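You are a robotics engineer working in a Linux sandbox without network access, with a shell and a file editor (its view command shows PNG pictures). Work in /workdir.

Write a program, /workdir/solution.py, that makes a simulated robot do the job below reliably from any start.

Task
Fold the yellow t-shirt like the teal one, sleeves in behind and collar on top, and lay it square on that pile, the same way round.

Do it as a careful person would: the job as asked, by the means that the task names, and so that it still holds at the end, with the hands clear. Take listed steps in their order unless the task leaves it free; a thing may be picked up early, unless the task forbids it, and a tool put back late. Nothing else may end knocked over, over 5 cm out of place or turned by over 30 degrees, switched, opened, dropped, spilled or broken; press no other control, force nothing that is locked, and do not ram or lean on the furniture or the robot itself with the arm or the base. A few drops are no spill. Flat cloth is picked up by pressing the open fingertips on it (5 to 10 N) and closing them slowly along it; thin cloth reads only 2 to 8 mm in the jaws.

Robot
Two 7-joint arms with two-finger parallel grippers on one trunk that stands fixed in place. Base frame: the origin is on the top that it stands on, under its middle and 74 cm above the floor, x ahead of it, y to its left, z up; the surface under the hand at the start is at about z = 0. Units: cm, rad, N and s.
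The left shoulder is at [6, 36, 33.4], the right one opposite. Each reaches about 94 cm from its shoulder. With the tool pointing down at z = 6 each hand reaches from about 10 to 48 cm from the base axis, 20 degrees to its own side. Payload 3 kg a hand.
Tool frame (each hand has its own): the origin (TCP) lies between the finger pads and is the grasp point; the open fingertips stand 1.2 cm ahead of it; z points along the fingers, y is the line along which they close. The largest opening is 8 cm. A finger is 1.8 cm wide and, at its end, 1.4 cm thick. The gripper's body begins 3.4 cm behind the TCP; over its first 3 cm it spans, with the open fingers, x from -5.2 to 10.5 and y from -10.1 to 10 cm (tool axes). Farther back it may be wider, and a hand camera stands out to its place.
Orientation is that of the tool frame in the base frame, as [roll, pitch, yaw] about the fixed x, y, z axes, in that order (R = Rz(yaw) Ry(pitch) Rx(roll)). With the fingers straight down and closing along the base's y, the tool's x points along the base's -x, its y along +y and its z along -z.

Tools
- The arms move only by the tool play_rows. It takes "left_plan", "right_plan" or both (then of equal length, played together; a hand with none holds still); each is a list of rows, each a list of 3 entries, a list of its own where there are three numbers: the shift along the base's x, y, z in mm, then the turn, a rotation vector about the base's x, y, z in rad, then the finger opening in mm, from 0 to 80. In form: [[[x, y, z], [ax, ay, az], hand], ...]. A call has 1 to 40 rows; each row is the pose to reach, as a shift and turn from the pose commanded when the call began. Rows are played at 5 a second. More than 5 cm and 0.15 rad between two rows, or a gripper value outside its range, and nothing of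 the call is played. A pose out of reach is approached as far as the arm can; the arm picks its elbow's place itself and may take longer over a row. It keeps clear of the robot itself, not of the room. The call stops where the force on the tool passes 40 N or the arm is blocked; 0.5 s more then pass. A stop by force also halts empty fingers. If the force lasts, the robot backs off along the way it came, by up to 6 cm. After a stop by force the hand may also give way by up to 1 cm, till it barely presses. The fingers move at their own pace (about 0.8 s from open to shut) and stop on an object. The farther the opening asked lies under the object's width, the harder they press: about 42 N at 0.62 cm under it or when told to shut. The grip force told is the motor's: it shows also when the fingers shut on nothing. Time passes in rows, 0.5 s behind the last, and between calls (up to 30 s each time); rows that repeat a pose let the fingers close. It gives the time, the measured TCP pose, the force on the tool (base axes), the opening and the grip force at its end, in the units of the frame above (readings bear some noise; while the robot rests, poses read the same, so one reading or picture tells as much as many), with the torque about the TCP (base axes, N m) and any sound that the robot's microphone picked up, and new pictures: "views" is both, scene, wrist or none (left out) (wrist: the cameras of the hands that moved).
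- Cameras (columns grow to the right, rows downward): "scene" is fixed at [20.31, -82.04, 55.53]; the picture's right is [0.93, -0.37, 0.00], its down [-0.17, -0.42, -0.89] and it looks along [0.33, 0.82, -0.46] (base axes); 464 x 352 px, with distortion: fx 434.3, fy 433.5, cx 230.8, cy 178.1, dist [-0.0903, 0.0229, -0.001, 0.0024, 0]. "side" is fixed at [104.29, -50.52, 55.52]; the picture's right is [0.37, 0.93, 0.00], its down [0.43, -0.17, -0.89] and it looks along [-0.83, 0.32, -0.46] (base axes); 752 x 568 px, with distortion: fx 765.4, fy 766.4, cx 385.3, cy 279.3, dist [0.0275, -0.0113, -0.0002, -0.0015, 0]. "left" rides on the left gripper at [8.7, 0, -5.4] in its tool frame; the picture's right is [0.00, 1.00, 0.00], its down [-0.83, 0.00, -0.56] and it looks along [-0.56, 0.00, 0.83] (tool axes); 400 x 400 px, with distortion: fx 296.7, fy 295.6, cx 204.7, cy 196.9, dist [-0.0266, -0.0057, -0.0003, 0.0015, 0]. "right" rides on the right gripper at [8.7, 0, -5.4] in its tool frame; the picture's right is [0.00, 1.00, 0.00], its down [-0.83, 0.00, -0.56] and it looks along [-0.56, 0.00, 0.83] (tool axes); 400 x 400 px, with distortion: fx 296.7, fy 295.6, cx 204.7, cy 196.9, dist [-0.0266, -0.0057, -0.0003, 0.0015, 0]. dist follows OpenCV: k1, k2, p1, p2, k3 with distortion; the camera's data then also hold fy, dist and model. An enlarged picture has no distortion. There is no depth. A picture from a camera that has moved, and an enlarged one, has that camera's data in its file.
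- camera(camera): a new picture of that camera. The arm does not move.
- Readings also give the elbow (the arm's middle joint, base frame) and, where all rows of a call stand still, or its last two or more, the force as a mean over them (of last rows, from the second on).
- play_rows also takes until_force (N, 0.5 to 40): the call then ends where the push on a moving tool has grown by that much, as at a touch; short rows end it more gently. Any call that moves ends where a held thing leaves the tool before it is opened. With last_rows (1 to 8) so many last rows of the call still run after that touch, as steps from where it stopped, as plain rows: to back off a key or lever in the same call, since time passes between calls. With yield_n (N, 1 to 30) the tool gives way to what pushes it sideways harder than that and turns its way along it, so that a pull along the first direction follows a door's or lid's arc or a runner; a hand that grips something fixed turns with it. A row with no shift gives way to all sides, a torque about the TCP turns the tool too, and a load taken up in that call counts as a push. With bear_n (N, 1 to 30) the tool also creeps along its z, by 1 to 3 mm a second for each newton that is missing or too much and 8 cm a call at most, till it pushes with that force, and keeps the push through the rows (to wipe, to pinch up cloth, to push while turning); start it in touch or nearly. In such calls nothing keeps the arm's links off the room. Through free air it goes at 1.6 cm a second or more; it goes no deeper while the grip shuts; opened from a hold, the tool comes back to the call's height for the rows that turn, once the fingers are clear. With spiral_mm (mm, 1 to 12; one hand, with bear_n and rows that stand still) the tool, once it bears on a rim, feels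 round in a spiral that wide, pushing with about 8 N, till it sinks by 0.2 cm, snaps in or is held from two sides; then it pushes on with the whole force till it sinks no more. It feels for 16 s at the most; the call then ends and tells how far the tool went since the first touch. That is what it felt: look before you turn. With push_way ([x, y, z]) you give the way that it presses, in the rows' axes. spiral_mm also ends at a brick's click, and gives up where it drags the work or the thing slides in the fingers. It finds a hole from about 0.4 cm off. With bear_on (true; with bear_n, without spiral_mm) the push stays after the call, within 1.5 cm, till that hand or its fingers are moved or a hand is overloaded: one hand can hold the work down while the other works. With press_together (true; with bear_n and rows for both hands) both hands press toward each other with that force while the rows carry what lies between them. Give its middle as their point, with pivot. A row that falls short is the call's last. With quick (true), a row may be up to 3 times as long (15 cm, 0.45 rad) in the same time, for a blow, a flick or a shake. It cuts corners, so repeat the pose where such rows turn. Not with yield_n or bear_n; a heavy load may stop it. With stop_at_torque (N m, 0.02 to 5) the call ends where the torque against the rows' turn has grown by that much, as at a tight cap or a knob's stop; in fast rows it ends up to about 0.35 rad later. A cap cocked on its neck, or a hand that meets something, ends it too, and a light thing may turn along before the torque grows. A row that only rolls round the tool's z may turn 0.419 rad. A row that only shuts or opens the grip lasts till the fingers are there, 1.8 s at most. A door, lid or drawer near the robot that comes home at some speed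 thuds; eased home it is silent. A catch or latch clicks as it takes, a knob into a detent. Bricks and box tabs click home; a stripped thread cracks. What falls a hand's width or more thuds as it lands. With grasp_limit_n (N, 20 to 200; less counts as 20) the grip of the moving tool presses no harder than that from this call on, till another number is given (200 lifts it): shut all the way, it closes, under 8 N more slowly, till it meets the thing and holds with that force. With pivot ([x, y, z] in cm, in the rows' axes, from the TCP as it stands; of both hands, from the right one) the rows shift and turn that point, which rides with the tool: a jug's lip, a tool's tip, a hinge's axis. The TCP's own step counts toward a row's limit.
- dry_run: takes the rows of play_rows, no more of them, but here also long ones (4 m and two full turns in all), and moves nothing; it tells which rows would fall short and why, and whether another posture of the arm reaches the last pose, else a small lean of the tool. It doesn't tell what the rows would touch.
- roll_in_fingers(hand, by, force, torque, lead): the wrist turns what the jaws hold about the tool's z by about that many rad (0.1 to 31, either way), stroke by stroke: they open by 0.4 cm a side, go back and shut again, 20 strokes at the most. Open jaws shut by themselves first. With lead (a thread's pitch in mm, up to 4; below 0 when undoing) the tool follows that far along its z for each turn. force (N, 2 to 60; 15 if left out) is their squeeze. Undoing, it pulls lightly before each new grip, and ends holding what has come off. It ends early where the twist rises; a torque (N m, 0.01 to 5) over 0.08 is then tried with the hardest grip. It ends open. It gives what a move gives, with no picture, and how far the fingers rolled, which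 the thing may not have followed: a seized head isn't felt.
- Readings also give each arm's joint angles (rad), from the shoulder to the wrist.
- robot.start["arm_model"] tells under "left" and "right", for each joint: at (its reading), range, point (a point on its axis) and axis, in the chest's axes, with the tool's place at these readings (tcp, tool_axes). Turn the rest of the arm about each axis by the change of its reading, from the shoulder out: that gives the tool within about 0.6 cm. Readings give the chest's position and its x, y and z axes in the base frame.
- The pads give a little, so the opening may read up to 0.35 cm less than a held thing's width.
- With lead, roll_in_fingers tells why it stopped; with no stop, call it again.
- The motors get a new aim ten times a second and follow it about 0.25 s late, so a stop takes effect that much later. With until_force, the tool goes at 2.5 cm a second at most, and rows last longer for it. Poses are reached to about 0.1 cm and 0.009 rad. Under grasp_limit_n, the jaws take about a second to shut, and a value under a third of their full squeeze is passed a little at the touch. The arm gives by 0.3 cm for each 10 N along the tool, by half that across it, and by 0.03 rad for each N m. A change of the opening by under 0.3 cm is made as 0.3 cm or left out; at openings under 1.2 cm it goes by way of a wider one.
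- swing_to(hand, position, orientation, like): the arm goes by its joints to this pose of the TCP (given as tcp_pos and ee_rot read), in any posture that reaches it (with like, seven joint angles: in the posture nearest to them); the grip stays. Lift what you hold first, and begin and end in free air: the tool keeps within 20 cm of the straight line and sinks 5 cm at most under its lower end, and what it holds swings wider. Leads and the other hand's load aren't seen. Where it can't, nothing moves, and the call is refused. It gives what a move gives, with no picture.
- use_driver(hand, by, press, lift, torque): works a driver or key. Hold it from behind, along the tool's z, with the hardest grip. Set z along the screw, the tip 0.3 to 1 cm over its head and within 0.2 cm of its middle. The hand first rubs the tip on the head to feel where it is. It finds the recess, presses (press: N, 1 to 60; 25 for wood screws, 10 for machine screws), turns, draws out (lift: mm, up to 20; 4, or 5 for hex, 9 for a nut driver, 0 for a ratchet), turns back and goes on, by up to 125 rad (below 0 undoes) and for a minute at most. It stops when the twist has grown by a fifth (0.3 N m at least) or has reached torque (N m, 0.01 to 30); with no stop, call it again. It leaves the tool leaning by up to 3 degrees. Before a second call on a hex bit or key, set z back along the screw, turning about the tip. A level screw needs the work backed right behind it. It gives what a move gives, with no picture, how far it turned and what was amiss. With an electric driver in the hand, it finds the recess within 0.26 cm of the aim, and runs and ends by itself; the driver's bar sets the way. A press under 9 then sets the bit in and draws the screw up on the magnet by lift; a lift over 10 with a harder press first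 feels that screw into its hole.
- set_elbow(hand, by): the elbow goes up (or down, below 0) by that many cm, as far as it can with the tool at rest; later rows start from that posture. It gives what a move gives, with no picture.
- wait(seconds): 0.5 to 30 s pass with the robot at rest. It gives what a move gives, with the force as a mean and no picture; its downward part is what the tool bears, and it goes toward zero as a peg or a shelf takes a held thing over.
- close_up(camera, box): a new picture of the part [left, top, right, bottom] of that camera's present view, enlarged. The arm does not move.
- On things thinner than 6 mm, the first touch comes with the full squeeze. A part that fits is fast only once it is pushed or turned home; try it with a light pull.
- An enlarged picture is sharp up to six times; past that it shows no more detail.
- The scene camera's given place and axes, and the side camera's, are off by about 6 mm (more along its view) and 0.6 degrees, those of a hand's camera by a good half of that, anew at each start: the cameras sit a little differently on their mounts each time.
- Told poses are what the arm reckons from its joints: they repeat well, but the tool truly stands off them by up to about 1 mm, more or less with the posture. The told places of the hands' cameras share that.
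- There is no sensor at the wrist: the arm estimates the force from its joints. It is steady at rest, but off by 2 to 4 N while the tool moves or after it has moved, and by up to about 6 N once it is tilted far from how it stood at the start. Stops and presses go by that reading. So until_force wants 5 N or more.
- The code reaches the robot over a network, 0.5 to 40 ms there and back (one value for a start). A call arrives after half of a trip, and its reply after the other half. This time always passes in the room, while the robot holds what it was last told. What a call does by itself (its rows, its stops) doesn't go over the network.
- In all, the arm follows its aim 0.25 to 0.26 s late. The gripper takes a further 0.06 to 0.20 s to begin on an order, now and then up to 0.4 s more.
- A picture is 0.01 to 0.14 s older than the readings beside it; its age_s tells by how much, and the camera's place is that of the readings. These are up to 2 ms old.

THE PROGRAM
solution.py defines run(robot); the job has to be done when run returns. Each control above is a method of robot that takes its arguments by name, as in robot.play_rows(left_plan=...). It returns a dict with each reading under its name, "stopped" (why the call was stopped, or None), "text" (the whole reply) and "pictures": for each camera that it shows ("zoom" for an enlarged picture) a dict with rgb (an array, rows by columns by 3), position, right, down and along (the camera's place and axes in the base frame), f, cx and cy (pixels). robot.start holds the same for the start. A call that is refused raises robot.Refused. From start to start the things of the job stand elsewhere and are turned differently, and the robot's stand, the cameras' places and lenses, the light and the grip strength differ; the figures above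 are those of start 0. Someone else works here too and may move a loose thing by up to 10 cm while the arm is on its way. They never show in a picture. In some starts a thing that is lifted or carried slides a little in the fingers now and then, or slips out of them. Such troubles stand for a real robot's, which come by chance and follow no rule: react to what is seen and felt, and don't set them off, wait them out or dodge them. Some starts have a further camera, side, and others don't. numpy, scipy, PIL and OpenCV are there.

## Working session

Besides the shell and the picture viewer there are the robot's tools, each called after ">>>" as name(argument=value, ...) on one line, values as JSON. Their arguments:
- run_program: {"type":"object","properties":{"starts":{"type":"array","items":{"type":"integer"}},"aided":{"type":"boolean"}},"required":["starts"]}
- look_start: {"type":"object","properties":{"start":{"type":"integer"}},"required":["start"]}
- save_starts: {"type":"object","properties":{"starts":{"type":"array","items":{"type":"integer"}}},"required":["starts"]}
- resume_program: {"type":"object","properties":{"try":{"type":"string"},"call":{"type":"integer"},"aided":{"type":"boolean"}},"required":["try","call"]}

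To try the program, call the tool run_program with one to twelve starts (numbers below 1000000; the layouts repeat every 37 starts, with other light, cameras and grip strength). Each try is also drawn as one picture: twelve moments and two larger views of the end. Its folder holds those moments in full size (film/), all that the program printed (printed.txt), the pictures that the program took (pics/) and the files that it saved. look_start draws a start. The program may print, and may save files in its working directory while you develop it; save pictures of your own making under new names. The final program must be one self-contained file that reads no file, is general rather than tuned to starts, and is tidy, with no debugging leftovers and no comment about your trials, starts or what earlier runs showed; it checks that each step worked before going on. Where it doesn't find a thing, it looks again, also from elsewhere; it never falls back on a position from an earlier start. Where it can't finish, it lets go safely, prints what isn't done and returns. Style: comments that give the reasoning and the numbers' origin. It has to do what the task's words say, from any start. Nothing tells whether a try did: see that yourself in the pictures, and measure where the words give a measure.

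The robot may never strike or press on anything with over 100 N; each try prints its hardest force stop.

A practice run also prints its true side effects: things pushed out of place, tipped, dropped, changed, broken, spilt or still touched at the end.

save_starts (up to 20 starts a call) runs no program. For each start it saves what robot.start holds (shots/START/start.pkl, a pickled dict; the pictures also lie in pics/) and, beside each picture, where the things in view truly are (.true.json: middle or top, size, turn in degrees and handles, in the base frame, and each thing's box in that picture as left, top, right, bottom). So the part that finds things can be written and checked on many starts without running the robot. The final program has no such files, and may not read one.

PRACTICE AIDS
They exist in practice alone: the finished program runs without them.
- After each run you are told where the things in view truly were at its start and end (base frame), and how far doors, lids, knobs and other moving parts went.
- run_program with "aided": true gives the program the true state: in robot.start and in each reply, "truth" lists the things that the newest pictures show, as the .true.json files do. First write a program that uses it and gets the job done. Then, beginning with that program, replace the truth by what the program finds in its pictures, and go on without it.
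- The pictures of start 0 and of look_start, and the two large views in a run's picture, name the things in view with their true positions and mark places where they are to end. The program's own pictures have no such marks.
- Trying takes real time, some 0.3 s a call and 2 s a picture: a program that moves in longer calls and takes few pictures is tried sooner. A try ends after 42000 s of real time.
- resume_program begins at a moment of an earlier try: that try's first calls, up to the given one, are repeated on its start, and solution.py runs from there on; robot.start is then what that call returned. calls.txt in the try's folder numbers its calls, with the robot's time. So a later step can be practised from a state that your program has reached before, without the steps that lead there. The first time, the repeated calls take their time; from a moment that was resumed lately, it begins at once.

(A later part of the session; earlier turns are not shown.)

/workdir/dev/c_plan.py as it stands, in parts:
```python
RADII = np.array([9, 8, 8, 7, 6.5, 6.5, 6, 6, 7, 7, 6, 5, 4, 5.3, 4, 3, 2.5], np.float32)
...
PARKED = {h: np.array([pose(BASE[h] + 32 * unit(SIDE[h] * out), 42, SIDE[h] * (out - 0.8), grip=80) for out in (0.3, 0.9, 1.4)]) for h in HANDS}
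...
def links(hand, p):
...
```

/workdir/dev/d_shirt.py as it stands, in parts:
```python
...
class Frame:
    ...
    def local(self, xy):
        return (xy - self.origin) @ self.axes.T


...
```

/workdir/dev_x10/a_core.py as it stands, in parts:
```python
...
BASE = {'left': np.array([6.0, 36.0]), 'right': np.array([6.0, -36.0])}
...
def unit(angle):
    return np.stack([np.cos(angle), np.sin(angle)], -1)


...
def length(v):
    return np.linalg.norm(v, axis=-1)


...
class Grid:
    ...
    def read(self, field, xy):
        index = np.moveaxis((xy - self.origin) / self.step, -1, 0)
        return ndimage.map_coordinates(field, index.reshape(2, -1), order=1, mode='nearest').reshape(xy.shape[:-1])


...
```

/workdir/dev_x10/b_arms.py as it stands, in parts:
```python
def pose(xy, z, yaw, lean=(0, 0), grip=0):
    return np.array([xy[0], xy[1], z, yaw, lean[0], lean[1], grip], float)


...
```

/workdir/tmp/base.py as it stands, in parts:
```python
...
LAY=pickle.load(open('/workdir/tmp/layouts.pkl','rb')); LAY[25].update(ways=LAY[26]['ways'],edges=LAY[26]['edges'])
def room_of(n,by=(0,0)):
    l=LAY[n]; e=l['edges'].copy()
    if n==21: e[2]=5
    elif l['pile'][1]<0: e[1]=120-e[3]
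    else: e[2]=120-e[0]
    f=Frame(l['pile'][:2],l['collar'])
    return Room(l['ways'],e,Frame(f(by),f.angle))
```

```bash
cd /workdir && ls runs/022_start11 runs/022_start11/film runs/022_start11/pics; for s in 35 18 1 13; do echo "=== $s"; grep -v -E '^     \||PICS|TRUTH|   dry|   clash|still|flat\?|^sites|swing refused|no place to take|TEALW|rows=swing|^plan cost|File|~~|\^\^' runs/022_start$s/log.txt | sed -E 's/ e[0-9]+ q\[[^]]*\]//; s/real=[0-9]+ //' | sed -n '5,70p' | cut -c1-150; done
```

```text
runs/022_start11:
calls.txt
film
film.png
log.txt
pics
printed.txt
solution.py

runs/022_start11/film:
00_0s.png
01_8s.png
02_16s.png
03_36s.png
04_42s.png
05_49s.png
06_49s.png
07_54s.png
08_60s.png
09_67s.png
10_73s.png
11_75s.png

runs/022_start11/pics:
000_left.json
000_left.png
000_right.json
000_right.png
000_scene.json
000_scene.png
000_side.json
000_side.png
003_left.json
003_left.png
004_right.json
004_right.png
019_right.json
019_right.png
028_right.json
028_right.png
036_right.json
036_right.png
045_right.json
045_right.png
=== 35
waiting [0.0, 0.0] 1.98
PUSH right [4.2, 21.0] lean 0.54 yaw -3.14 at [0.17, -12.78]
m8 t=41.3 rows=10 r:[14.9, -60.6, 2.5, -2.3, 0.2, 0.5] F[-0.8, -1.6, 4.3] w7.99  
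m9 t=42.9 rows=13 r:[19.4, -57.4, 2.8, -2.3, 0.2, 0.5] F[1.2, 0.3, -0.9] w7.99 ERR16.1  stopped in row 6 (right hand): the force on the tool passed it
m10 t=45.0 rows=4 r:[15.5, -64.0, 13.3, -2.3, 0.2, 0.5] F[0.0, 0.6, -1.0] w7.99  
   pile 0.16 ([-2.2, 0.1], np.float64(8.6))
PUSHED TEAL [25.9, -46.2, 3.1] -35.0
PUSH right [7.38, 14.75] lean 0.52 yaw -3.14 at [0.1, -12.76]
m13 t=52.1 rows=10 r:[19.1, -57.1, 2.4, -2.3, 0.2, 0.5] F[3.7, -0.4, -1.1] w7.99  
m14 t=53.6 rows=10 r:[23.8, -53.7, 2.8, -2.3, 0.2, 0.4] F[1.1, -0.5, 2.6] w7.99 ERR10.2  stopped in row 6 (right hand): the force on the tool passed i
m15 t=55.7 rows=4 r:[20.9, -60.3, 13.4, -2.3, 0.2, 0.4] F[1.2, -0.2, -0.3] w7.99  
   pile 0.14 ([-3.3, 0.3], np.float64(15.9))
PUSHED TEAL [29.7, -41.4, 3.1] -27.0
PUSH right [7.79, 7.86] lean 0.48 yaw -3.14 at [0.04, -12.72]
m18 t=62.9 rows=11 r:[24.4, -53.3, 2.7, -2.3, 0.2, 0.4] F[-1.6, -5.9, 8.6] w7.99  
m19 t=63.9 rows=6 r:[25.2, -52.5, 2.8, -2.3, 0.2, 0.4] F[-0.8, -0.1, -0.1] w7.99 ERR8.4  stopped in row 3 (right hand): the force on the tool passed i
m20 t=65.2 rows=4 r:[22.5, -59.3, 13.4, -2.3, 0.2, 0.4] F[3.3, 0.7, -1.1] w7.99  
   pile 0.14 ([-3.6, 0.3], np.float64(15.6))
PUSHED TEAL [30.8, -40.1, 3.1] -27.0
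PUSH right [-2.33, -12.93] lean 0.45 yaw 0.0 at [0.15, 12.67]
m23 t=72.0 rows=10 r:[36.7, -29.0, 2.4, 0.8, -0.3, -0.3] F[3.5, 0.7, 1.9] w7.99  
m24 t=74.0 rows=8 r:[33.0, -38.4, 2.9, 0.8, -0.3, -0.3] F[2.2, -0.2, 1.4] w7.99 ERR3.3  stopped in row 8 (right hand): the force on the tool passed it
m25 t=75.5 rows=4 r:[37.1, -32.8, 13.7, 0.8, -0.3, -0.3] F[3.0, 0.9, -0.2] w7.99  
   pile 0.14 ([-0.1, -0.3], np.float64(-1.0))
PUSHED TEAL [24.4, -47.8, 3.1] -43.0
PUSH right [1.23, -2.73] lean 0.45 yaw 0.0 at [-0.01, 12.69]
m28 t=82.7 rows=10 r:[32.9, -38.7, 2.5, 0.8, -0.3, -0.3] F[6.0, 3.8, 3.1] w7.99  
m29 t=83.6 rows=2 r:[32.6, -39.3, 2.6, 0.8, -0.3, -0.3] F[3.9, 0.8, -0.6] w7.99 ERR2.3  stopped in row 2 (right hand): the force on the tool passed it
m30 t=84.9 rows=4 r:[37.3, -33.9, 13.4, 0.8, -0.3, -0.3] F[1.5, -0.1, -2.2] w7.99  
   pile 0.14 ([-0.5, -0.6], np.float64(-2.5))
PUSHED TEAL [23.6, -48.6, 3.1] -45.0
END [-1.32, 1.63]
=== 18
docks [(1.7, [3.0, 17.0]), (1.9, [3.0, 13.0]), (2.1, [4.0, 21.0]), (2.6, [2.0, 9.0])]
waiting [0.0, 0.0] 1.44
PUSH right [3.4, 17.0] lean 0.65 yaw -3.14 at [3.49, -12.91]
m9 t=44.8 rows=10 r:[19.1, -56.1, 2.4, -2.3, 0.3, 0.6] F[-1.2, -0.1, 0.4] w7.94  
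m10 t=46.5 rows=10 r:[25.3, -51.7, 2.8, -2.3, 0.3, 0.5] F[-0.3, -0.4, 0.9] w7.94 ERR9.9  stopped in row 6 (right hand): the force on the tool passed i
m11 t=48.6 rows=4 r:[21.0, -59.1, 12.5, -2.3, 0.3, 0.5] F[-0.1, 1.6, -0.3] w7.94  
   pile 0.13 ([-2.5, -0.2], np.float64(11.5))
PUSHED TEAL [29.7, -38.5, 3.1] -32.0
PUSH right [6.18, 8.83] lean 0.6 yaw -3.14 at [3.35, -12.87]
m14 t=55.8 rows=11 r:[25.6, -51.3, 2.6, -2.3, 0.3, 0.5] F[-1.7, -5.8, 6.6] w7.94  
m15 t=56.8 rows=6 r:[26.8, -50.4, 2.7, -2.3, 0.2, 0.5] F[-1.0, -0.3, -0.3] w7.94 ERR7.9  stopped in row 3 (right hand): the force on the tool passed i
m16 t=58.9 rows=4 r:[23.2, -58.1, 12.7, -2.3, 0.3, 0.5] F[-0.4, -0.4, -0.1] w7.94  
   pile 0.13 ([-3.0, -0.4], np.float64(13.1))
PUSHED TEAL [30.8, -36.9, 3.1] -30.0
PUSH right [6.33, 6.87] lean 0.59 yaw -3.14 at [3.33, -12.86]
m19 t=66.9 rows=11 r:[26.9, -49.8, 2.5, -2.3, 0.3, 0.5] F[-2.5, -6.9, 9.4] w7.95  
m20 t=68.0 rows=6 r:[28.5, -48.7, 2.6, -2.3, 0.2, 0.5] F[0.3, -0.3, 1.8] w7.92 ERR5.6  stopped in row 4 (right hand): the force on the tool passed its
m21 t=69.4 rows=4 r:[24.8, -56.4, 12.7, -2.3, 0.2, 0.5] F[0.6, 0.4, 0.6] w7.94  
   pile 0.14 ([-3.5, -0.3], np.float64(15.1))
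PUSHED TEAL [32.1, -35.0, 3.1] -28.0
PUSH right [-1.46, -11.39] lean 0.45 yaw 0.0 at [0.14, 12.67]
m24 t=76.7 rows=10 r:[37.8, -23.6, 2.5, 0.8, -0.3, -0.3] F[0.7, 2.5, -2.3] w7.94  
m25 t=78.7 rows=8 r:[35.1, -31.8, 2.7, 0.8, -0.3, -0.3] F[-0.2, 1.0, -1.0] w7.94 ERR3.3  stopped in row 8 (right hand): the force on the tool passed i
m26 t=80.0 rows=4 r:[39.4, -26.2, 13.5, 0.8, -0.3, -0.3] F[-0.7, 0.4, -2.2] w7.94  
   pile 0.11 ([0.5, -0.4], np.float64(-0.8))
PUSHED TEAL [27.0, -41.4, 3.1] -44.0
PUSH right [0.68, -2.73] lean 0.45 yaw 0.0 at [-0.01, 12.69]
m29 t=86.5 rows=10 r:[35.4, -32.5, 2.5, 0.8, -0.3, -0.3] F[0.7, 2.8, -1.1] w7.94  
m30 t=87.5 rows=2 r:[34.1, -34.7, 2.6, 0.8, -0.3, -0.3] F[3.2, 5.5, 7.3] w7.94  
m31 t=89.0 rows=4 r:[38.6, -29.7, 13.2, 0.8, -0.3, -0.3] F[-0.3, 0.4, -0.9] w7.94  
   pile 0.11 ([-0.3, -0.4], np.float64(-1.0))
PUSHED TEAL [25.5, -43.7, 3.1] -44.0
END [-0.28, -0.12]
=== 1
waiting [-39.0, -0.0] 1.71
PUSH left [-39.0, -0.0] lean 0.0 yaw 1.57 at [10.15, 0.0]
m5 t=32.0 rows=10 l:[56.0, 26.1, 2.4, -2.2, 0.0, 0.0] F[0.3, 3.0, -0.3] w7.99  
m6 t=36.9 rows=22 l:[33.0, -5.4, 2.4, -2.2, 0.0, -0.0] F[1.4, 2.3, -1.3] w7.99  
m7 t=38.2 rows=4 l:[34.0, -3.9, 14.4, -2.2, 0.0, -0.0] F[0.2, 0.1, -1.2] w7.99  
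   pile 0.12 ([-0.5, -1.1], np.float64(2.6))
PUSHED TEAL [28.0, -14.5, 3.1] 56.0
FAILED Traceback (most recent call last):
    job.move_bare_pile(dock)
    self.push_pile(goal, loaded=False)
    plan, hover, stops = self.approach(push_plans(self.room, goal, loaded), 80)
    raise NoWay('the arms have no way for the next step')
<run_path>.NoWay: the arms have no way for the next step

=== 13
waiting [-30.0, -0.0] 2.9
docks [(0.4, [0.0, 0.0]), (0.6, [15.0, 0.0]), (0.7, [-3.0, -0.0]), (0.7, [3.0, 0.0])]
waiting [15.0, 0.0] 5.0
PUSH left [-30.0, -0.0] lean 0.0 yaw 1.57 at [10.15, 0.0]
m5 t=44.3 rows=10 l:[52.3, 19.1, 2.4, -2.2, 0.0, -0.0] F[0.6, 0.0, -2.6] w7.99  
m6 t=48.4 rows=18 l:[33.6, -4.4, 2.4, -2.2, 0.0, 0.0] F[1.2, -1.8, -1.6] w7.99  
m7 t=49.7 rows=4 l:[34.7, -3.0, 14.4, -2.2, 0.0, -0.0] F[0.5, -1.6, -1.8] w7.99  
   pile 0.17 ([0.1, -0.9], np.float64(3.0))
PUSHED TEAL [27.7, -12.8, 3.1] 54.0
FAILED Traceback (most recent call last):
    job.move_bare_pile(dock)
    self.push_pile(goal, loaded=False)
    plan, hover, stops = self.approach(push_plans(self.room, goal, loaded), 80)
    raise NoWay('the arms have no way for the next step')
<run_path>.NoWay: the arms have no way for the next step
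```

```bash
cd /workdir && python - <<'E'
import cv2,numpy as np
ims=[cv2.imread(f'runs/022_start11/film/{n}') for n in ['04_42s.png','05_49s.png','06_49s.png','10_73s.png']]
print([i.shape for i in ims])
ims=[cv2.resize(i,(760,int(760*i.shape[0]/i.shape[1]))) for i in ims]
cv2.imwrite('tmp/a.png',np.vstack([np.hstack(ims[:2]),np.hstack(ims[2:])]))
E
cat shots/11/pics/*side*.true.json 2>/dev/null | head -60; ls shots | head -50
```

```text
[(400, 640, 3), (400, 640, 3), (400, 640, 3), (400, 640, 3)]
{"time_s": 0.0, "things": [{"name": "yellow t-shirt", "centre": [43.7, -23.0, 2.8], "corners": [[50.0, -32.2, 1.1], [55.6, -18.7, 0.7], [37.3, -15.3, 3.8], [31.7, -23.4, 1.3]], "top_z": 7.3, "own_corners": [[37.8, -25.9, 0.2], [45.8, -30.4, 0.2], [49.9, -30.4, 0.1], [34.9, -19.8, 0.1]], "lies_open": 0.21, "neck": [52.4, -17.8, 0.2], "box": [326, 349, 518, 482]}, {"name": "folded teal t-shirt", "centre": [25.7, -44.3, 3.1], "size": [18.9, 22.9, 2.1], "yaw": -46.0, "tilt": 0, "foot_top_z": [2.1, 4.2], "box": [237, 504, 435, 571]}, {"name": "folded white t-shirt", "centre": [25.4, -44.3, 1.0], "size": [18.9, 22.9, 2.1], "yaw": -48.0, "tilt": 0, "foot_top_z": [-0.2, 2.2]}]}0
1
10
11
12
13
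14
15
16
17
18
19
2
20
21
22
23
24
25
26
27
28
29
3
30
31
32
33
34
35
36
37
38
39
4
5
6
7
8
9
```

View /workdir/tmp/a.png

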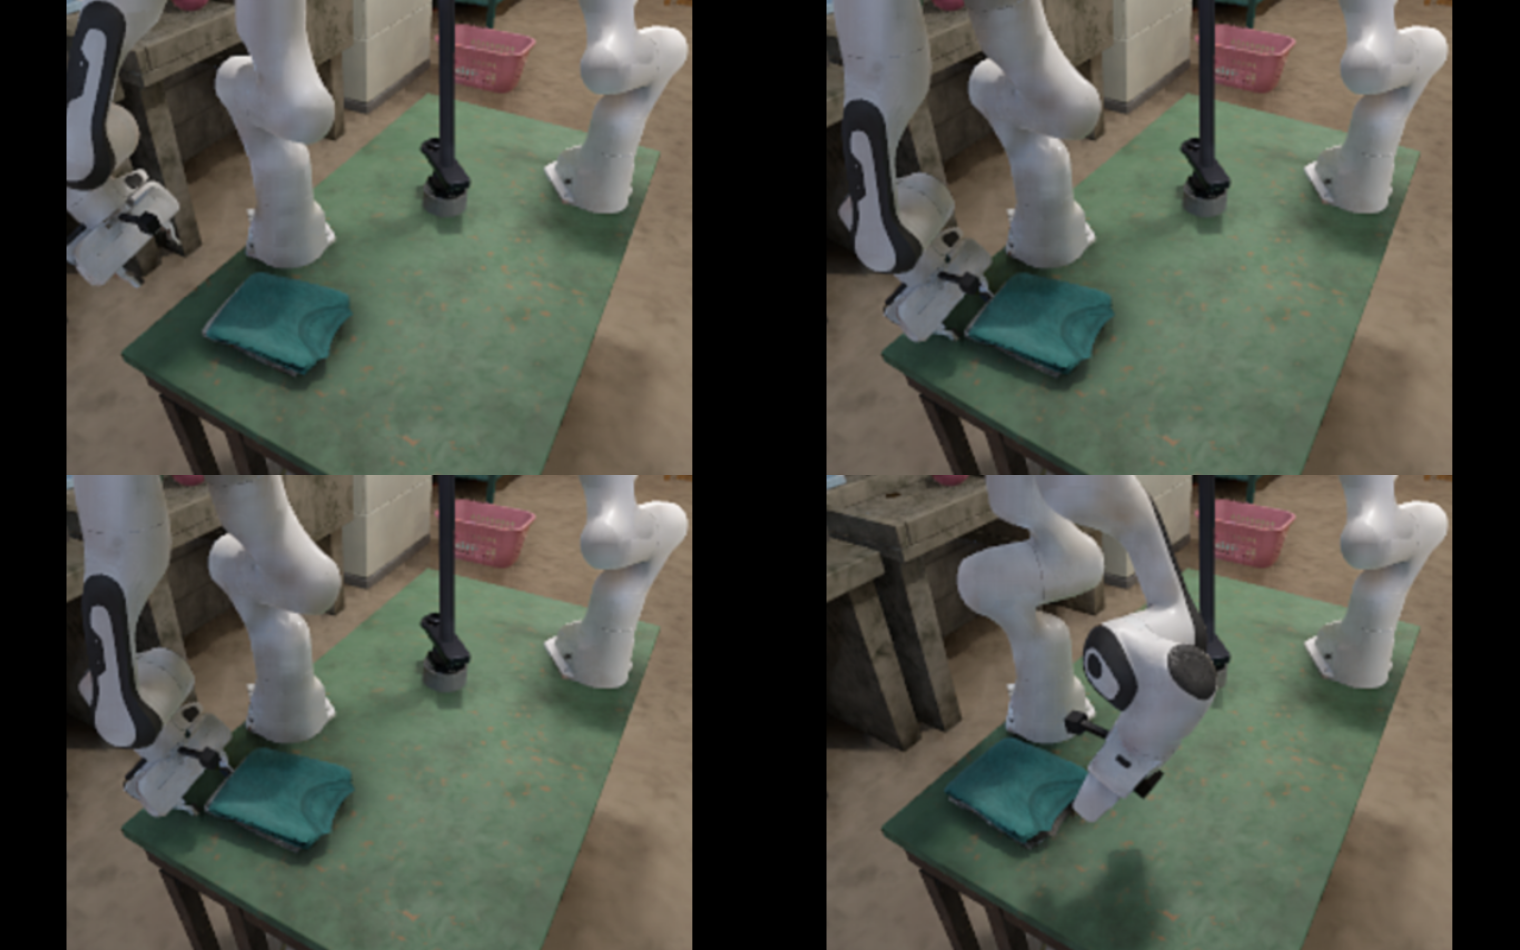

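```bash
cd /workdir && for f in runs/020_start*/log.txt; do echo "== $f"; grep -E '^m[0-9]' $f | sed -E 's/ e[0-9]+ q\[[^]]*\]//; s/real=[0-9]+ //' | grep -v swing | tail -4 | cut -c1-130; done 2>/dev/null | head -50; for f in runs/021_start*/log.txt; do echo "== $f"; grep -A3 -E '^PUSH ' $f | sed -E 's/ e[0-9]+ q\[[^]]*\]//; s/real=[0-9]+ //' | grep -v -E '^--|     \|' | cut -c1-130; done | head -70
```

```text
== runs/020_start0/log.txt
m6 t=20.6 rows=15 r:[74.0, 3.3, 29.8, 1.1, -0.0, 0.0] F[0.7, -0.8, 1.0] w1.35 ERR0.9  
m7 t=21.7 rows=1 r:[74.0, 3.3, 29.9, 1.1, -0.0, 0.0] F[0.0, -1.2, 1.6] w1.35 ERR2.7  
m8 t=22.4 rows=1 r:[74.1, 3.3, 29.8, 1.1, -0.0, 0.0] F[2.3, -1.1, -0.1] w1.35 ERR2.6  
m9 t=23.1 rows=1 r:[74.1, 3.4, 29.8, 1.1, -0.0, 0.0] F[1.6, -0.7, -1.2] w1.35 ERR2.6  
== runs/020_start11/log.txt
m5 t=17.0 rows=8 r:[43.5, -23.2, 2.7, 1.1, -0.0, -0.0] F[-1.0, 0.6, 4.6] w1.54  
m6 t=21.3 rows=16 r:[72.6, -51.4, 29.9, 1.1, -0.0, 0.0] F[0.0, 2.0, -0.5] w7.98  
== runs/020_start15/log.txt
m21 t=54.7 rows=3 r:[40.4, -44.6, 15.0, 1.0, 0.0, -0.0] F[-0.8, -0.4, 0.0] w7.97  
m24 t=60.8 rows=7 r:[44.5, -40.1, 2.0, 0.9, -0.3, -0.4] F[-0.5, -0.8, 0.4] w7.97  
m25 t=62.7 rows=7 r:[39.2, -47.1, 2.1, 0.9, -0.3, -0.4] F[1.3, 0.8, 2.4] w7.94  
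m26 t=63.9 rows=3 r:[42.0, -43.2, 10.8, 0.9, -0.3, -0.4] F[-0.7, -1.7, -0.2] w7.97  
== runs/020_start2/log.txt
m21 t=46.5 rows=3 l:[36.9, 18.1, 14.9, -2.4, 0.0, 0.0] F[0.0, 0.3, -2.0] w7.99  
m24 t=52.5 rows=6 l:[37.7, 17.6, 5.8, -0.8, -0.0, -0.0] F[-0.4, 0.6, 0.7] w7.99  
m25 t=54.4 rows=12 l:[39.7, 15.4, 5.0, -0.8, -0.0, 0.0] F[-2.2, 1.2, 4.3] w7.99 ERR6.0 {'bear_n': 16, 'push_way': [0, 0, -1]} stop
m26 t=55.6 rows=3 l:[39.7, 15.3, 14.9, -0.8, -0.0, 0.0] F[-0.2, 0.0, -0.5] w7.99  
== runs/020_start26/log.txt
m6 t=21.2 rows=15 r:[76.5, -1.0, 29.7, 1.0, -0.0, 0.0] F[1.1, 0.9, 0.0] w1.82 ERR1.4  
m7 t=22.0 rows=1 r:[76.5, -1.0, 29.8, 1.0, -0.0, 0.0] F[1.0, 0.9, 0.2] w1.82 ERR2.9  
m8 t=22.7 rows=1 r:[76.5, -0.9, 29.8, 1.0, -0.0, 0.0] F[0.9, 0.8, 0.1] w1.82 ERR2.8  
m9 t=23.4 rows=1 r:[76.5, -1.0, 29.7, 1.0, -0.0, 0.0] F[1.1, 0.9, 0.3] w1.82 ERR2.8  
== runs/020_start3/log.txt
m21 t=55.6 rows=3 r:[45.6, -40.4, 14.2, 0.8, -0.0, -0.0] F[0.2, -1.1, 0.3] w7.95  
m24 t=61.7 rows=7 r:[55.7, -30.8, 2.0, 0.8, -0.5, -0.5] F[-1.1, -1.2, 0.9] w7.95  
m25 t=65.8 rows=18 r:[43.9, -42.7, 2.4, 0.7, -0.5, -0.4] F[2.6, 2.7, 11.4] w7.95  
m26 t=66.9 rows=3 r:[48.0, -38.7, 10.1, 0.7, -0.5, -0.4] F[-1.1, -1.1, 0.5] w7.95  
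== runs/020_start30/log.txt
m21 t=61.0 rows=3 r:[37.9, -40.6, 14.3, 0.8, 0.0, 0.0] F[1.7, 2.5, 2.4] w7.96  
m24 t=67.9 rows=7 r:[43.8, -30.9, 2.0, 0.8, -0.5, -0.5] F[1.1, 3.2, 3.1] w7.96  
m25 t=71.8 rows=17 r:[33.5, -41.6, 2.3, 0.8, -0.5, -0.5] F[7.2, 6.0, 12.0] w7.96  
m26 t=73.0 rows=3 r:[38.2, -37.0, 9.4, 0.8, -0.5, -0.5] F[3.1, 1.4, 0.9] w7.96  
== runs/020_start35/log.txt
m5 t=17.5 rows=8 r:[38.4, -27.2, 2.6, 1.1, -0.0, -0.0] F[2.2, 0.2, 2.8] w1.43  
m6 t=22.2 rows=18 r:[71.2, -60.2, 29.9, 1.0, -0.0, 0.0] F[1.2, 0.0, 0.2] w7.99  
== runs/020_start4/log.txt
m5 t=16.9 rows=8 r:[37.3, -17.9, 2.6, 1.3, -0.0, -0.0] F[0.1, 0.6, 4.0] w1.52  
m6 t=21.3 rows=17 r:[67.8, 12.7, 29.9, 1.3, -0.0, 0.0] F[-0.2, -0.7, -2.8] w1.44 ERR3.1  
== runs/020_start5/log.txt
m21 t=56.0 rows=3 l:[48.2, 38.1, 15.0, -0.7, 0.0, 0.0] F[0.6, 1.6, -1.6] w8.01  
m24 t=62.3 rows=6 l:[53.1, 34.0, 5.7, -0.7, 0.0, -0.0] F[-1.0, 1.3, 1.2] w8.01  
m25 t=63.8 rows=5 l:[57.6, 30.0, 5.2, -0.7, -0.0, 0.0] F[-1.6, 1.9, 0.4] w8.01 {'bear_n': 6, 'push_way': [0, 0, -1]} 
m26 t=65.0 rows=3 l:[57.6, 30.0, 15.2, -0.7, -0.0, 0.0] F[0.2, 1.2, -1.1] w8.01  
== runs/020_start9/log.txt
m5 t=17.1 rows=8 r:[45.1, -25.7, 2.8, 1.0, 0.0, 0.0] F[1.4, 0.4, 9.2] w1.68  
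m6 t=21.2 rows=16 r:[73.9, 3.3, 29.7, 1.0, -0.0, -0.0] F[0.2, -0.8, 0.3] w1.62 ERR4.4  
== runs/021_start0/log.txt
PUSH right [0.22, -15.03] lean 0.45 yaw 0.0
m17 t=50.7 rows=11 r:[46.7, -28.2, 1.9, 0.8, -0.3, -0.3] F[2.1, -3.3, 0.9] w7.98  
m18 t=53.4 rows=11 r:[36.0, -38.8, 1.9, 0.8, -0.3, -0.3] F[2.0, -1.6, 1.9] w7.98  
m19 t=54.9 rows=4 r:[41.6, -33.5, 12.7, 0.8, -0.3, -0.3] F[1.4, -3.8, 1.4] w7.98  
== runs/021_start1/log.txt
PUSH left [25.1, -0.45] lean 0.45 yaw 1.59
m39 t=116.1 rows=11 l:[29.2, -11.1, 1.9, -2.2, 0.3, 0.4] F[-1.3, -0.4, -0.2] w7.99  
m40 t=120.2 rows=18 l:[43.8, 9.2, 1.8, -2.2, 0.3, 0.4] F[-0.7, -0.5, -0.2] w7.99  
m41 t=121.5 rows=4 l:[39.3, 3.0, 12.6, -2.2, 0.3, 0.4] F[0.0, 1.2, -0.5] w7.99  
== runs/021_start10/log.txt
PUSH left [21.53, 2.41] lean 0.45 yaw 1.46
m34 t=98.2 rows=11 l:[33.1, 0.4, 1.9, -2.3, 0.3, 0.3] F[-0.1, -2.8, -1.6] w7.99  
m35 t=101.9 rows=16 l:[46.0, 17.8, 1.8, -2.2, 0.2, 0.4] F[-0.3, -3.9, -0.9] w7.99  
m36 t=103.2 rows=4 l:[41.6, 11.6, 12.7, -2.2, 0.2, 0.4] F[1.7, -1.7, -1.7] w7.99  
== runs/021_start11/log.txt
PUSH right [0.14, -17.3] lean 0.45 yaw -0.01
m16 t=53.9 rows=11 r:[46.9, -23.1, 2.0, 0.8, -0.3, -0.3] F[0.2, 1.2, -0.8] w7.95  
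m17 t=57.1 rows=13 r:[34.5, -35.4, 1.8, 0.8, -0.3, -0.3] F[-0.1, 1.3, 0.7] w7.95  
m18 t=58.4 rows=4 r:[39.9, -29.9, 12.8, 0.8, -0.3, -0.3] F[-0.2, 0.3, -0.3] w7.95  
== runs/021_start13/log.txt
== runs/021_start18/log.txt
PUSH right [-0.35, -17.71] lean 0.45 yaw 0.0
m17 t=54.9 rows=11 r:[45.8, -21.7, 1.9, 0.8, -0.3, -0.3] F[0.0, 1.0, -0.1] w7.97  
m18 t=58.0 rows=13 r:[33.6, -34.7, 1.9, 0.8, -0.3, -0.3] F[0.7, 1.7, -0.8] w7.97  
m19 t=59.5 rows=4 r:[38.7, -29.1, 12.7, 0.8, -0.3, -0.3] F[-0.9, 2.2, -1.7] w7.97  
== runs/021_start2/log.txt
PUSH left [-11.17, 0.12] lean 0.45 yaw -1.57
m14 t=52.7 rows=11 l:[59.6, 26.1, 1.9, 0.8, -0.3, -0.3] F[0.2, 1.5, -0.6] w7.99  
m15 t=54.8 rows=8 l:[51.4, 18.6, 1.9, 0.8, -0.3, -0.3] F[1.0, 2.2, -0.7] w7.99  
m16 t=56.1 rows=4 l:[57.0, 23.9, 12.7, 0.8, -0.3, -0.3] F[-1.0, 0.4, -1.3] w7.99  
== runs/021_start3/log.txt
PUSH right [-0.88, -8.41] lean 0.45 yaw 0.07
m20 t=58.8 rows=11 r:[49.6, -37.2, 1.8, 0.8, -0.3, -0.3] F[1.1, -1.2, 0.2] w8.0  
m21 t=60.7 rows=7 r:[43.8, -43.2, 1.9, 0.7, -0.3, -0.3] F[-0.6, -0.4, 0.5] w8.0  
m22 t=62.0 rows=4 r:[49.4, -37.9, 12.8, 0.7, -0.3, -0.3] F[-1.8, 0.1, 0.9] w8.0  
== runs/021_start34/log.txt
== runs/021_start35/log.txt
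PUSH right [-3.32, -18.96] lean 0.45 yaw 0.15
m26 t=67.7 rows=11 r:[43.4, -26.4, 1.8, 1.0, -0.2, -0.4] F[3.1, 2.3, 0.1] w7.99  
m27 t=71.1 rows=14 r:[31.7, -41.5, 1.9, 0.8, -0.3, -0.3] F[4.5, 0.8, -0.1] w7.99  
m28 t=72.5 rows=4 r:[36.5, -35.5, 12.7, 0.8, -0.3, -0.3] F[2.6, 0.5, -1.4] w7.99  
== runs/021_start5/log.txt
PUSH left [-11.04, 0.07] lean 0.45 yaw -1.57
m20 t=76.8 rows=11 l:[71.3, 46.8, 1.9, 0.9, -0.3, -0.3] F[0.4, 1.1, 0.5] w7.98  
m21 t=79.0 rows=8 l:[64.2, 38.4, 1.9, 0.9, -0.3, -0.3] F[0.2, 2.1, -0.5] w7.98  
m22 t=80.3 rows=4 l:[69.0, 44.3, 12.7, 0.9, -0.3, -0.3] F[0.9, 1.0, -0.2] w7.98  
== runs/021_start8/log.txt
```

```bash
cd /workdir && for s in 2 5 6 10 34; do echo "== $s"; grep -A2 -E '^PUSH |^   pile' runs/022_start$s/log.txt | sed -E 's/ e[0-9]+ q\[[^]]*\]//; s/real=[0-9]+ //' | grep -v -E '^--|     \||PICS|TRUTH|TEAL' | cut -c1-130; done; grep -h -E 'landed TRUTH' runs/019_start{9,11,30}/log.txt | cut -c1-250
```

```text
== 2
PUSH right [12.0, -0.0] lean 0.05 yaw 1.57 at [-10.2, 0.03]
m5 t=38.4 rows=11 r:[36.3, 4.1, 2.4, 3.9, 0.0, 0.0] F[-0.6, -0.5, 0.0] w8.01  
m6 t=40.5 rows=8 r:[45.1, 12.4, 2.4, 3.9, 0.0, 0.0] F[0.4, -0.7, 0.4] w8.01  
   pile 0.09 ([0.4, -0.1], np.float64(0.2))
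PUSH left [-12.47, 0.13] lean 0.45 yaw -1.57 at [10.69, -0.0]
m11 t=57.1 rows=10 l:[60.5, 27.0, 2.5, 0.8, -0.3, -0.3] F[-0.6, 0.2, -0.3] w8.01  
m12 t=59.2 rows=8 l:[51.5, 18.5, 2.6, 0.8, -0.3, -0.3] F[1.4, 3.5, 6.3] w8.01  
   pile 0.17 ([0.8, -0.5], np.float64(3.3))
== 5
PUSH left [12.0, 0.0] lean 0.0 yaw -1.57 at [-10.15, -0.0]
m5 t=40.2 rows=10 l:[50.9, 22.4, 2.4, 0.9, 0.0, 0.0] F[-0.7, -0.4, -0.6] w8.01  
m6 t=42.4 rows=8 l:[58.6, 31.6, 2.4, 0.9, 0.0, 0.0] F[-0.6, -0.4, 0.3] w8.01  
   pile 0.1 ([0.2, -0.2], np.float64(0.7))
PUSH left [-12.25, 0.32] lean 0.45 yaw -1.57 at [10.69, 3.29]
m10 t=56.6 rows=10 l:[69.5, 49.9, 2.4, 0.9, -0.3, -0.3] F[-0.4, 1.9, 0.4] w8.01  
m11 t=58.5 rows=8 l:[64.0, 43.2, 2.7, 0.9, -0.3, -0.3] F[1.1, 1.3, 0.7] w8.01 ERR3.6  stopped in row 8 (left hand): the force on t
   pile 0.13 ([0.2, -0.5], np.float64(4.1))
PUSH left [-3.74, 0.82] lean 0.45 yaw -1.57 at [10.69, -0.04]
m15 t=65.6 rows=10 l:[66.5, 41.3, 2.4, 0.9, -0.3, -0.3] F[0.5, 2.4, 1.7] w8.01  
m16 t=67.0 rows=4 l:[64.3, 38.5, 2.6, 0.9, -0.3, -0.3] F[0.2, 3.7, 3.3] w8.01  
   pile 0.13 ([0.2, -0.8], np.float64(4.2))
== 6
PUSH left [12.0, 0.0] lean 0.0 yaw -1.57 at [-10.15, 0.0]
m5 t=43.4 rows=10 l:[51.7, 23.6, 2.4, 0.9, 0.0, -0.0] F[0.2, -0.8, -1.4] w8.01  
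m6 t=45.5 rows=8 l:[59.7, 32.7, 2.4, 0.9, -0.0, 0.0] F[-0.3, 0.5, -0.3] w8.01  
   pile 0.1 ([0.4, -0.1], np.float64(1.1))
PUSH left [-3.46, 0.21] lean 0.0 yaw 1.57 at [10.15, -0.0]
m10 t=63.1 rows=10 l:[73.1, 48.5, 2.4, -2.3, 0.0, 0.0] F[2.0, -0.4, -0.8] w8.01  
m11 t=64.1 rows=2 l:[70.9, 45.8, 2.4, -2.3, 0.0, 0.0] F[-0.5, -0.8, 0.2] w8.01  
   pile 0.17 ([-0.1, 0.2], np.float64(3.7))
PUSH left [-8.93, 0.41] lean 0.45 yaw -1.57 at [10.69, 3.27]
m15 t=74.6 rows=10 l:[67.9, 48.7, 2.4, 0.9, -0.3, -0.3] F[1.4, 0.0, -2.2] w8.01  
m16 t=76.3 rows=6 l:[62.9, 41.6, 2.5, 0.9, -0.3, -0.3] F[2.9, 1.2, 1.0] w8.01  
   pile 0.17 ([0.6, -1.2], np.float64(2.2))
== 10
PUSH left [18.0, 0.0] lean 0.0 yaw -1.57 at [-10.15, -0.0]
m5 t=43.3 rows=10 l:[46.4, 18.2, 2.4, 1.0, 0.0, 0.0] F[-0.6, -2.6, 0.2] w7.99  
m6 t=45.8 rows=10 l:[56.2, 33.3, 2.4, 1.0, -0.0, -0.0] F[0.1, -1.1, -1.1] w7.99  
   pile 0.12 ([0.1, -0.3], np.float64(0.6))
PUSH left [-18.12, 0.41] lean 0.45 yaw -1.57 at [10.69, -0.01]
m10 t=59.5 rows=10 l:[67.8, 50.6, 2.5, 1.0, -0.2, -0.4] F[0.5, 0.5, 2.2] w7.99  
m11 t=62.4 rows=12 l:[57.8, 35.6, 2.6, 1.0, -0.3, -0.4] F[3.8, 2.6, 3.0] w7.99  
   pile 0.12 ([0.2, -0.6], np.float64(3.4))
== 34
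PUSH left [-33.0, -0.0] lean 0.0 yaw 1.57 at [10.15, 0.0]
m5 t=43.9 rows=10 l:[50.7, 26.1, 2.4, -2.3, 0.0, 0.0] F[0.3, -0.4, -1.0] w8.0  
m6 t=48.4 rows=20 l:[29.5, 0.8, 2.4, -2.3, 0.0, 0.0] F[-0.4, -1.5, 0.5] w8.0  
   pile 0.13 ([0.1, -0.8], np.float64(3.8))
LOOK landed TRUTH [[37.6, -36.4, 0.6], [47.6, -48.0, 1.6], [37.8, -40.9, 2.2], [43.1, -45.4, 4.0]] neck [46.9, -40.0, 0.2] open 0.28 top 7.4 corners [[52.8, -46.5, 0.8], [39.0, -32.9, 0.1], [25.1, -45.2, 5.9], [37.8, -59.4, 6.7]]
LOOK landed TRUTH [[33.8, -41.9, 3.3], [41.9, -54.2, 3.8], [33.4, -45.8, 4.9], [37.1, -52.0, 5.8]] neck [40.6, -47.4, 0.5] open 0.27 top 7.5 corners [[46.8, -53.4, 2.5], [34.4, -38.8, 2.7], [19.1, -50.9, 5.4], [29.9, -65.4, 5.7]]
LOOK landed TRUTH [[31.9, -23.2, 1.0], [42.5, -34.5, 0.3], [32.4, -31.3, 0.5], [38.0, -37.3, 2.9]] neck [42.5, -30.1, 0.2] open 0.28 top 8.4 corners [[33.6, -48.3, 5.5], [47.9, -35.7, 0.8], [30.7, -23.0, 0.8], [21.4, -36.2, 5.7]]
LOOK landed TRUTH [[27.9, -29.8, 1.5], [37.6, -41.9, 1.0], [28.0, -37.8, 1.1], [32.4, -44.6, 4.2]] neck [36.6, -38.3, 0.2] open 0.27 top 8.0 corners [[25.7, -56.5, 6.1], [39.8, -40.5, 0.7], [25.7, -29.6, 0.7], [15.4, -43.5, 6.0]]
LOOK landed TRUTH [[27.6, -30.4, 1.6], [37.3, -42.5, 1.0], [27.7, -38.2, 1.1], [31.8, -45.0, 4.4]] neck [35.6, -38.9, 0.2] open 0.27 top 7.6 corners [[25.2, -57.2, 5.9], [39.8, -43.8, 2.6], [25.4, -30.0, 0.8], [14.7, -44.0, 5.5]]
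LOOK landed TRUTH [[33.3, -31.9, 0.1], [44.3, -45.0, 0.2], [32.0, -39.2, 3.0], [38.1, -41.8, 2.3]] neck [42.5, -35.8, 0.2] open 0.26 top 9.8 corners [[46.7, -42.3, 1.2], [35.3, -30.3, 0.5], [21.8, -41.4, 6.1], [33.7, -53.7, 8.0]]
LOOK landed TRUTH [[24.6, -38.9, 4.5], [36.7, -48.9, 5.7], [22.3, -47.1, 5.5], [28.5, -49.3, 5.1]] neck [32.3, -42.2, 4.5] open 0.28 top 9.1 corners [[24.0, -62.1, 7.6], [37.5, -50.4, 4.4], [23.6, -37.1, 5.1], [11.7, -51.8, 6.1]]
LOOK landed TRUTH [[24.1, -39.2, 4.8], [36.1, -50.1, 6.1], [21.4, -48.2, 5.5], [27.5, -50.5, 5.1]] neck [31.3, -44.5, 4.3] open 0.27 top 8.7 corners [[22.3, -63.7, 6.4], [37.1, -51.6, 4.9], [21.5, -38.2, 3.4], [10.4, -52.1, 8.1]]
```

```bash
cd /workdir && for s in 1 34; do echo "== $s"; sed -n '/PUSHED TEAL /,$p' runs/022_start$s/log.txt | sed -E 's/real=[0-9]+ //' | grep -v -E '^--|     \||PICS|TRUTH|File|~~|\^\^' | cut -c1-200 | awk '!s[$0]++' | head -30; done; cat tmp/base.py; cat tmp/t70.py
```

```text
== 1
PUSHED TEAL [28.0, -14.5, 3.1] 56.0
PUSHED TEALW [27.8, -14.7, 1.0] 55.0
m10 t=55.6 rows=swing l:[25.0, -23.4, 19.1, -2.2, 0.1, 0.2] F[-1.1, 1.3, 0.3] w7.99 e0 q[1.3,0.4,-0.1,1.8,-0.2,1.0,-0.8]  
   swing refused right [36.6, -45.5, 42.0, 0.5, 0.0, 0.0] it found no way there; nothing moved
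m11 t=60.0 rows=swing l:[36.5, 45.5, 42.0, -0.5, -0.0, -0.0] F[0.7, 0.6, -2.1] w7.99 e0 q[-0.3,-0.8,-0.0,2.5,-0.0,1.4,-0.8]  
m12 t=62.4 rows=swing r:[36.5, -45.5, 42.0, 0.5, 0.0, 0.0] F[-1.5, -0.9, -1.2] w7.99 e0 q[-0.3,-0.8,-0.0,2.5,0.0,1.4,-0.8]  
   swing refused left [25.0, -23.4, 19.1, -2.2, 0.1, 0.2] it found no way there; nothing moved
   swing refused left [25.7, -26.2, 18.5, -2.2, 0.1, 0.3] it found no way there; nothing moved
   swing refused left [26.2, -28.5, 19.1, -2.2, 0.1, 0.2] it found no way there; nothing moved
   swing refused left [22.2, -21.6, 19.1, -2.2, 0.1, 0.2] it found no way there; nothing moved
   swing refused left [18.6, -20.9, 26.0, -2.2, 0.1, 0.2] it found no way there; nothing moved
FAILED Traceback (most recent call last):
    job.move_bare_pile(dock)
    self.push_pile(goal, loaded=False)
    plan, hover, stops = self.approach(push_plans(self.room, goal, loaded), 80)
    raise NoWay('the arms have no way for the next step')
<run_path>.NoWay: the arms have no way for the next step

== 34
PUSHED TEAL [23.4, -7.6, 3.1] 53.0
PUSHED TEALW [23.3, -7.7, 1.0] 52.0
   swing refused left [17.6, -14.0, 19.1, -2.3, 0.1, 0.2] it found no way there; nothing moved
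m10 t=63.9 rows=swing r:[36.6, -45.5, 42.0, 0.5, 0.0, -0.0] F[0.1, 0.2, -0.2] w8.0 e0 q[-0.3,-0.8,-0.0,2.5,0.0,1.4,-0.8]  
m11 t=67.3 rows=swing l:[17.6, -14.0, 19.1, -2.3, 0.1, 0.2] F[-0.5, 0.2, 0.9] w8.0 e1 q[1.3,0.2,0.1,2.2,-0.2,0.9,-0.7]  
   dry left stop 0 of 5 [15.6, -17.8, 13.9, -2.3, 0.1, 0.2] ['the arm would meet the other arm; short by 3.6 cm and 0.0 rad']
   dry left stop 0 of 5 [17.4, -19.1, 13.9, -2.3, 0.1, 0.2] ['the arm would meet the other arm; short by 3.8 cm and 0.0 rad']
   dry left stop 0 of 5 [13.8, -16.5, 13.9, -2.3, 0.1, 0.2] ['the arm would meet the other arm; short by 3.7 cm and 0.0 rad']
   dry left stop 0 of 5 [16.7, -16.5, 16.4, -2.3, 0.1, 0.2] ['the arm would meet the other arm; short by 1.4 cm and 0.017 rad']
   swing refused left [25.0, -25.6, 18.6, -2.3, 0.1, 0.3] it found no way there; nothing moved
   dry left stop 0 of 5 [15.8, -15.8, 16.4, -2.3, 0.1, 0.2] ['the arm would meet the other arm; short by 1.4 cm and 0.017 rad']
m12 t=72.1 rows=swing l:[26.6, -20.1, 19.4, 0.9, 0.0, 0.0] F[0.6, -0.5, 1.0] w8.0 e1 q[1.3,0.3,-0.1,2.0,0.0,0.8,2.1]  
   dry left stop 1 of 5 [18.6, -20.1, 6.9, 0.9, 0.0, 0.0] ["the arm would meet the robot's body; short by 2.7 cm and 0.0 rad"]
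m13 t=76.7 rows=swing l:[20.3, -15.9, 19.1, -2.3, 0.1, 0.2] F[-0.6, -1.4, -0.6] w8.0 e1 q[1.3,0.2,0.0,2.2,-0.2,0.9,-0.8]  
   dry left stop 0 of 5 [18.3, -19.7, 13.9, -2.3, 0.1, 0.2] ['the arm would meet the other arm; short by 3.1 cm and 0.0 rad']
   dry left stop 0 of 5 [14.8, -17.1, 13.9, -2.3, 0.1, 0.2] ['the arm would meet the other arm; short by 4.1 cm and 0.0 rad']
   dry left stop 0 of 5 [19.5, -18.3, 16.4, -2.3, 0.1, 0.2] ['the arm would meet the other arm; short by 0.5 cm and 0.0 rad']
m14 t=81.3 rows=swing l:[26.6, -20.1, 19.4, 0.9, 0.0, 0.0] F[0.2, 0.3, 0.2] w8.0 e1 q[1.3,0.3,-0.1,2.0,0.0,0.8,2.1]  
   swing refused left [15.4, -14.9, 18.5, -2.3, 0.1, 0.3] it found no way there; nothing moved
   dry left stop 1 of 5 [16.0, -18.1, 6.9, 0.9, 0.0, 0.0] ["the arm would meet the robot's body; short by 2.5 cm and 0.0 rad"]
m15 t=86.0 rows=swing l:[19.4, -17.0, 26.0, -2.3, 0.1, 0.2] F[-1.1, -2.0, 0.0] w8.0 e0 q[1.4,0.1,-0.0,2.1,-0.2,1.1,-0.8]  
   dry left stop 0 of 5 [18.4, -19.3, 18.6, -2.3, 0.1, 0.2] ['the arm would meet the other arm; short by 2.0 cm and 0.0 rad']
FAILED Traceback (most recent call last):
    job.move_bare_pile(dock)
    self.push_pile(goal, loaded=False)
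    plan, hover, stops = self.approach(push_plans(self.room, goal, loaded), 80)
    raise NoWay('the arms have no way for the next step')
<run_path>.NoWay: the arms have no way for the next step

import sys,pickle,numpy as np
sys.path.insert(0,'/workdir/tmp')
src=''.join(open(f'/workdir/dev/{f}.py').read() for f in ('a_core','b_arms','c_plan','d_shirt','e_see','f_moves','g_job'))
class L_:
    def __call__(s,*a): pass
LOG=L_()
exec(src)
LAY=pickle.load(open('/workdir/tmp/layouts.pkl','rb')); LAY[25].update(ways=LAY[26]['ways'],edges=LAY[26]['edges'])
def room_of(n,by=(0,0)):
    l=LAY[n]; e=l['edges'].copy()
    if n==21: e[2]=5
    elif l['pile'][1]<0: e[1]=120-e[3]
    else: e[2]=120-e[0]
    f=Frame(l['pile'][:2],l['collar'])
    return Room(l['ways'],e,Frame(f(by),f.angle))
exec(open('/workdir/tmp/base.py').read())
import time
def show(room,s,home):
    parts=[round(min(e+Plan(room,facing(placed(s.frame,t)),twists=TWISTS[:3]).cost for e,t in st),1) for st in s.lay.later]
    dc=docking_costs(room,s.frame(s.lay.packet))
    return f"{s.total:.1f} @{s.frame([0,-21.5]).round().tolist()} {np.degrees(s.frame.angle):.0f} s{s.frame.sign} d{s.lay.drag} own{s.total-s.cost:.1f} {[float(p) for p in parts]} dock{home.local(room.docks[dc.argmin()][1].origin).round().tolist()} {dc.min():.1f}"
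for n in map(int,sys.argv[1:]):
    r0=room_of(n); home=r0.pile
    t=time.time()
    for room in waiting_rooms(r0):
        room.docks=find_docks(room,home)
        best=sorted([s for h in HANDS for s in find_sites(room,side_lays(h,room),12)[:2]],key=lambda s:s.total)
        print(n,home.local(room.pile.origin).round().tolist(),*[show(room,s,home) for s in best[:1]],sep=' | ',flush=True)
        if best[0].total<1.5: break
    print('   cpu',round(time.time()-t,1))
```

```bash
cd /workdir && cat > tmp/t80.py <<'E'
exec(open('/workdir/tmp/base.py').read())
R=links('right',PARKED['right'][0])[0]
for p,short in (([15.6,-17.8,13.9],3.6),([17.4,-19.1,13.9],3.8),([13.8,-16.5,13.9],3.7),([16.7,-16.5,16.4],1.4),([19.5,-18.3,16.4],.5),([18.4,-19.3,18.6],2.0),([25,-23.4,19.1],-1),([17.6,-14,19.1],-1)):
    L=links('left',pose(p,p[2],-2.3,0.25*unit(0.85)))[0]
    g=length(L[:,None]-R)-RADII[:,None]-RADII
    print(p,short,round(float(g.min()),1),np.unravel_index(g.argmin(),g.shape))
print(R.round())
E
python tmp/t80.py; grep -h "would meet the other arm" runs/019*/log.txt | wc -l; grep -h "   dry" runs/019*/log.txt | sed -E 's/.*\[.(.*); short.*/\1/' | sort | uniq -c
```

```text
[15.6, -17.8, 13.9] 3.6 1.7 (np.int64(10), np.int64(2))
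[17.4, -19.1, 13.9] 3.8 1.3 (np.int64(10), np.int64(2))
[13.8, -16.5, 13.9] 3.7 2.3 (np.int64(10), np.int64(2))
[16.7, -16.5, 16.4] 1.4 3.5 (np.int64(10), np.int64(2))
[19.5, -18.3, 16.4] 0.5 3.4 (np.int64(10), np.int64(2))
[18.4, -19.3, 18.6] 2.0 2.6 (np.int64(10), np.int64(2))
[25, -23.4, 19.1] -1 4.8 (np.int64(10), np.int64(2))
[17.6, -14, 19.1] -1 6.7 (np.int64(10), np.int64(2))
[[  6. -36.   8.]
 [  6. -36.  20.]
 [  6. -36.  33.]
 [  1. -34.  43.]
 [ -4. -33.  52.]
 [ -9. -31.  62.]
 [  0. -34.  62.]
 [  9. -37.  62.]
 [ 19. -40.  62.]
 [ 28. -43.  63.]
 [ 37. -45.  63.]
 [ 37. -45.  55.]
 [ 40. -51.  49.]
 [ 37. -45.  49.]
 [ 33. -40.  49.]
 [ 30. -49.  48.]
 [ 37. -45.  43.]]
20
      1 joint 1, 4 at its end (1 is at the shoulder)
     14 the arm would meet the other arm
     12 the arm would meet the robot's body
```

```bash
cd /workdir && cat > tmp/t81.py <<'E'
exec(open('/workdir/tmp/base.py').read())
for n in sorted(LAY):
    r=room_of(n); p=r.pile
    if p.origin[1]>0: continue
    b=p.local(BASE['right'])
    out=[]
    for aside,rad in ((0,0),(2,0),(2,.08),(2,.13),(1.3,.17),(3,.13)):
        pts=p(np.c_[np.full(9,aside),np.linspace(-15,5,9)])
        poses=np.array([pose(q,2,p.angle+np.pi,-rad*p.axes[0]) for q in pts])
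        out.append(links('right',poses)[1].min())
    print(n,b.round(1),np.round(out,1))
E
python tmp/t81.py
```

```text
0 [-23.1  -7.7] [17.8 19.5 20.6 21.4 21.4 22.3]
3 [-30.6 -10. ] [24.2 26.1 27.4 28.2 28.3 29.2]
4 [-21.8  -6.4] [16.8 18.4 19.5 20.2 20.3 21.1]
7 [-24.   -7.3] [18.6 20.3 21.4 22.2 22.3 23.1]
9 [-29.1  -8.6] [22.9 24.7 26.  26.9 26.9 27.8]
11 [-19.7  -8.4] [15.3 16.7 17.7 18.4 18.4 19.3]
12 [-29.3  -2.5] [23.1 24.9 26.2 27.  27.1 28. ]
14 [-25.3  -6. ] [19.7 21.4 22.6 23.4 23.5 24.3]
15 [-33.    1.9] [26.5 28.3 29.7 30.6 30.7 31.5]
17 [-20.3  -6.9] [15.7 17.3 18.2 19.  19.  19.8]
18 [-19.9  -7.6] [15.4 16.9 17.9 18.6 18.6 19.4]
19 [-22.3  -7.4] [17.2 18.8 19.9 20.7 20.7 21.6]
20 [-20.8  -7.4] [16.1 17.6 18.6 19.4 19.4 20.2]
22 [-21.9  -7.2] [16.9 18.5 19.6 20.3 20.4 21.2]
24 [-23.3  -5. ] [18.  19.7 20.8 21.6 21.6 22.5]
25 [-32.5  -6.1] [26.  27.8 29.2 30.1 30.2 31. ]
26 [-32.   -7.2] [25.5 27.3 28.7 29.6 29.7 30.5]
27 [-25.   -5.6] [19.4 21.1 22.3 23.1 23.2 24. ]
28 [-26.3  -4. ] [20.6 22.3 23.5 24.4 24.4 25.3]
29 [-24.5  -5. ] [19.  20.7 21.9 22.7 22.8 23.6]
30 [-23.5  -3.2] [18.1 19.8 20.9 21.7 21.8 22.6]
31 [-22.2  -1.3] [17.2 18.8 19.9 20.7 20.7 21.6]
32 [-23.  -9.] [17.8 19.4 20.5 21.3 21.4 22.2]
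33 [-25.   -5.7] [19.4 21.1 22.3 23.1 23.2 24. ]
35 [-22.5  -0.5] [17.4 19.  20.1 20.9 20.9 21.8]
36 [-21.  -7.] [16.3 17.8 18.8 19.6 19.6 20.5]
```

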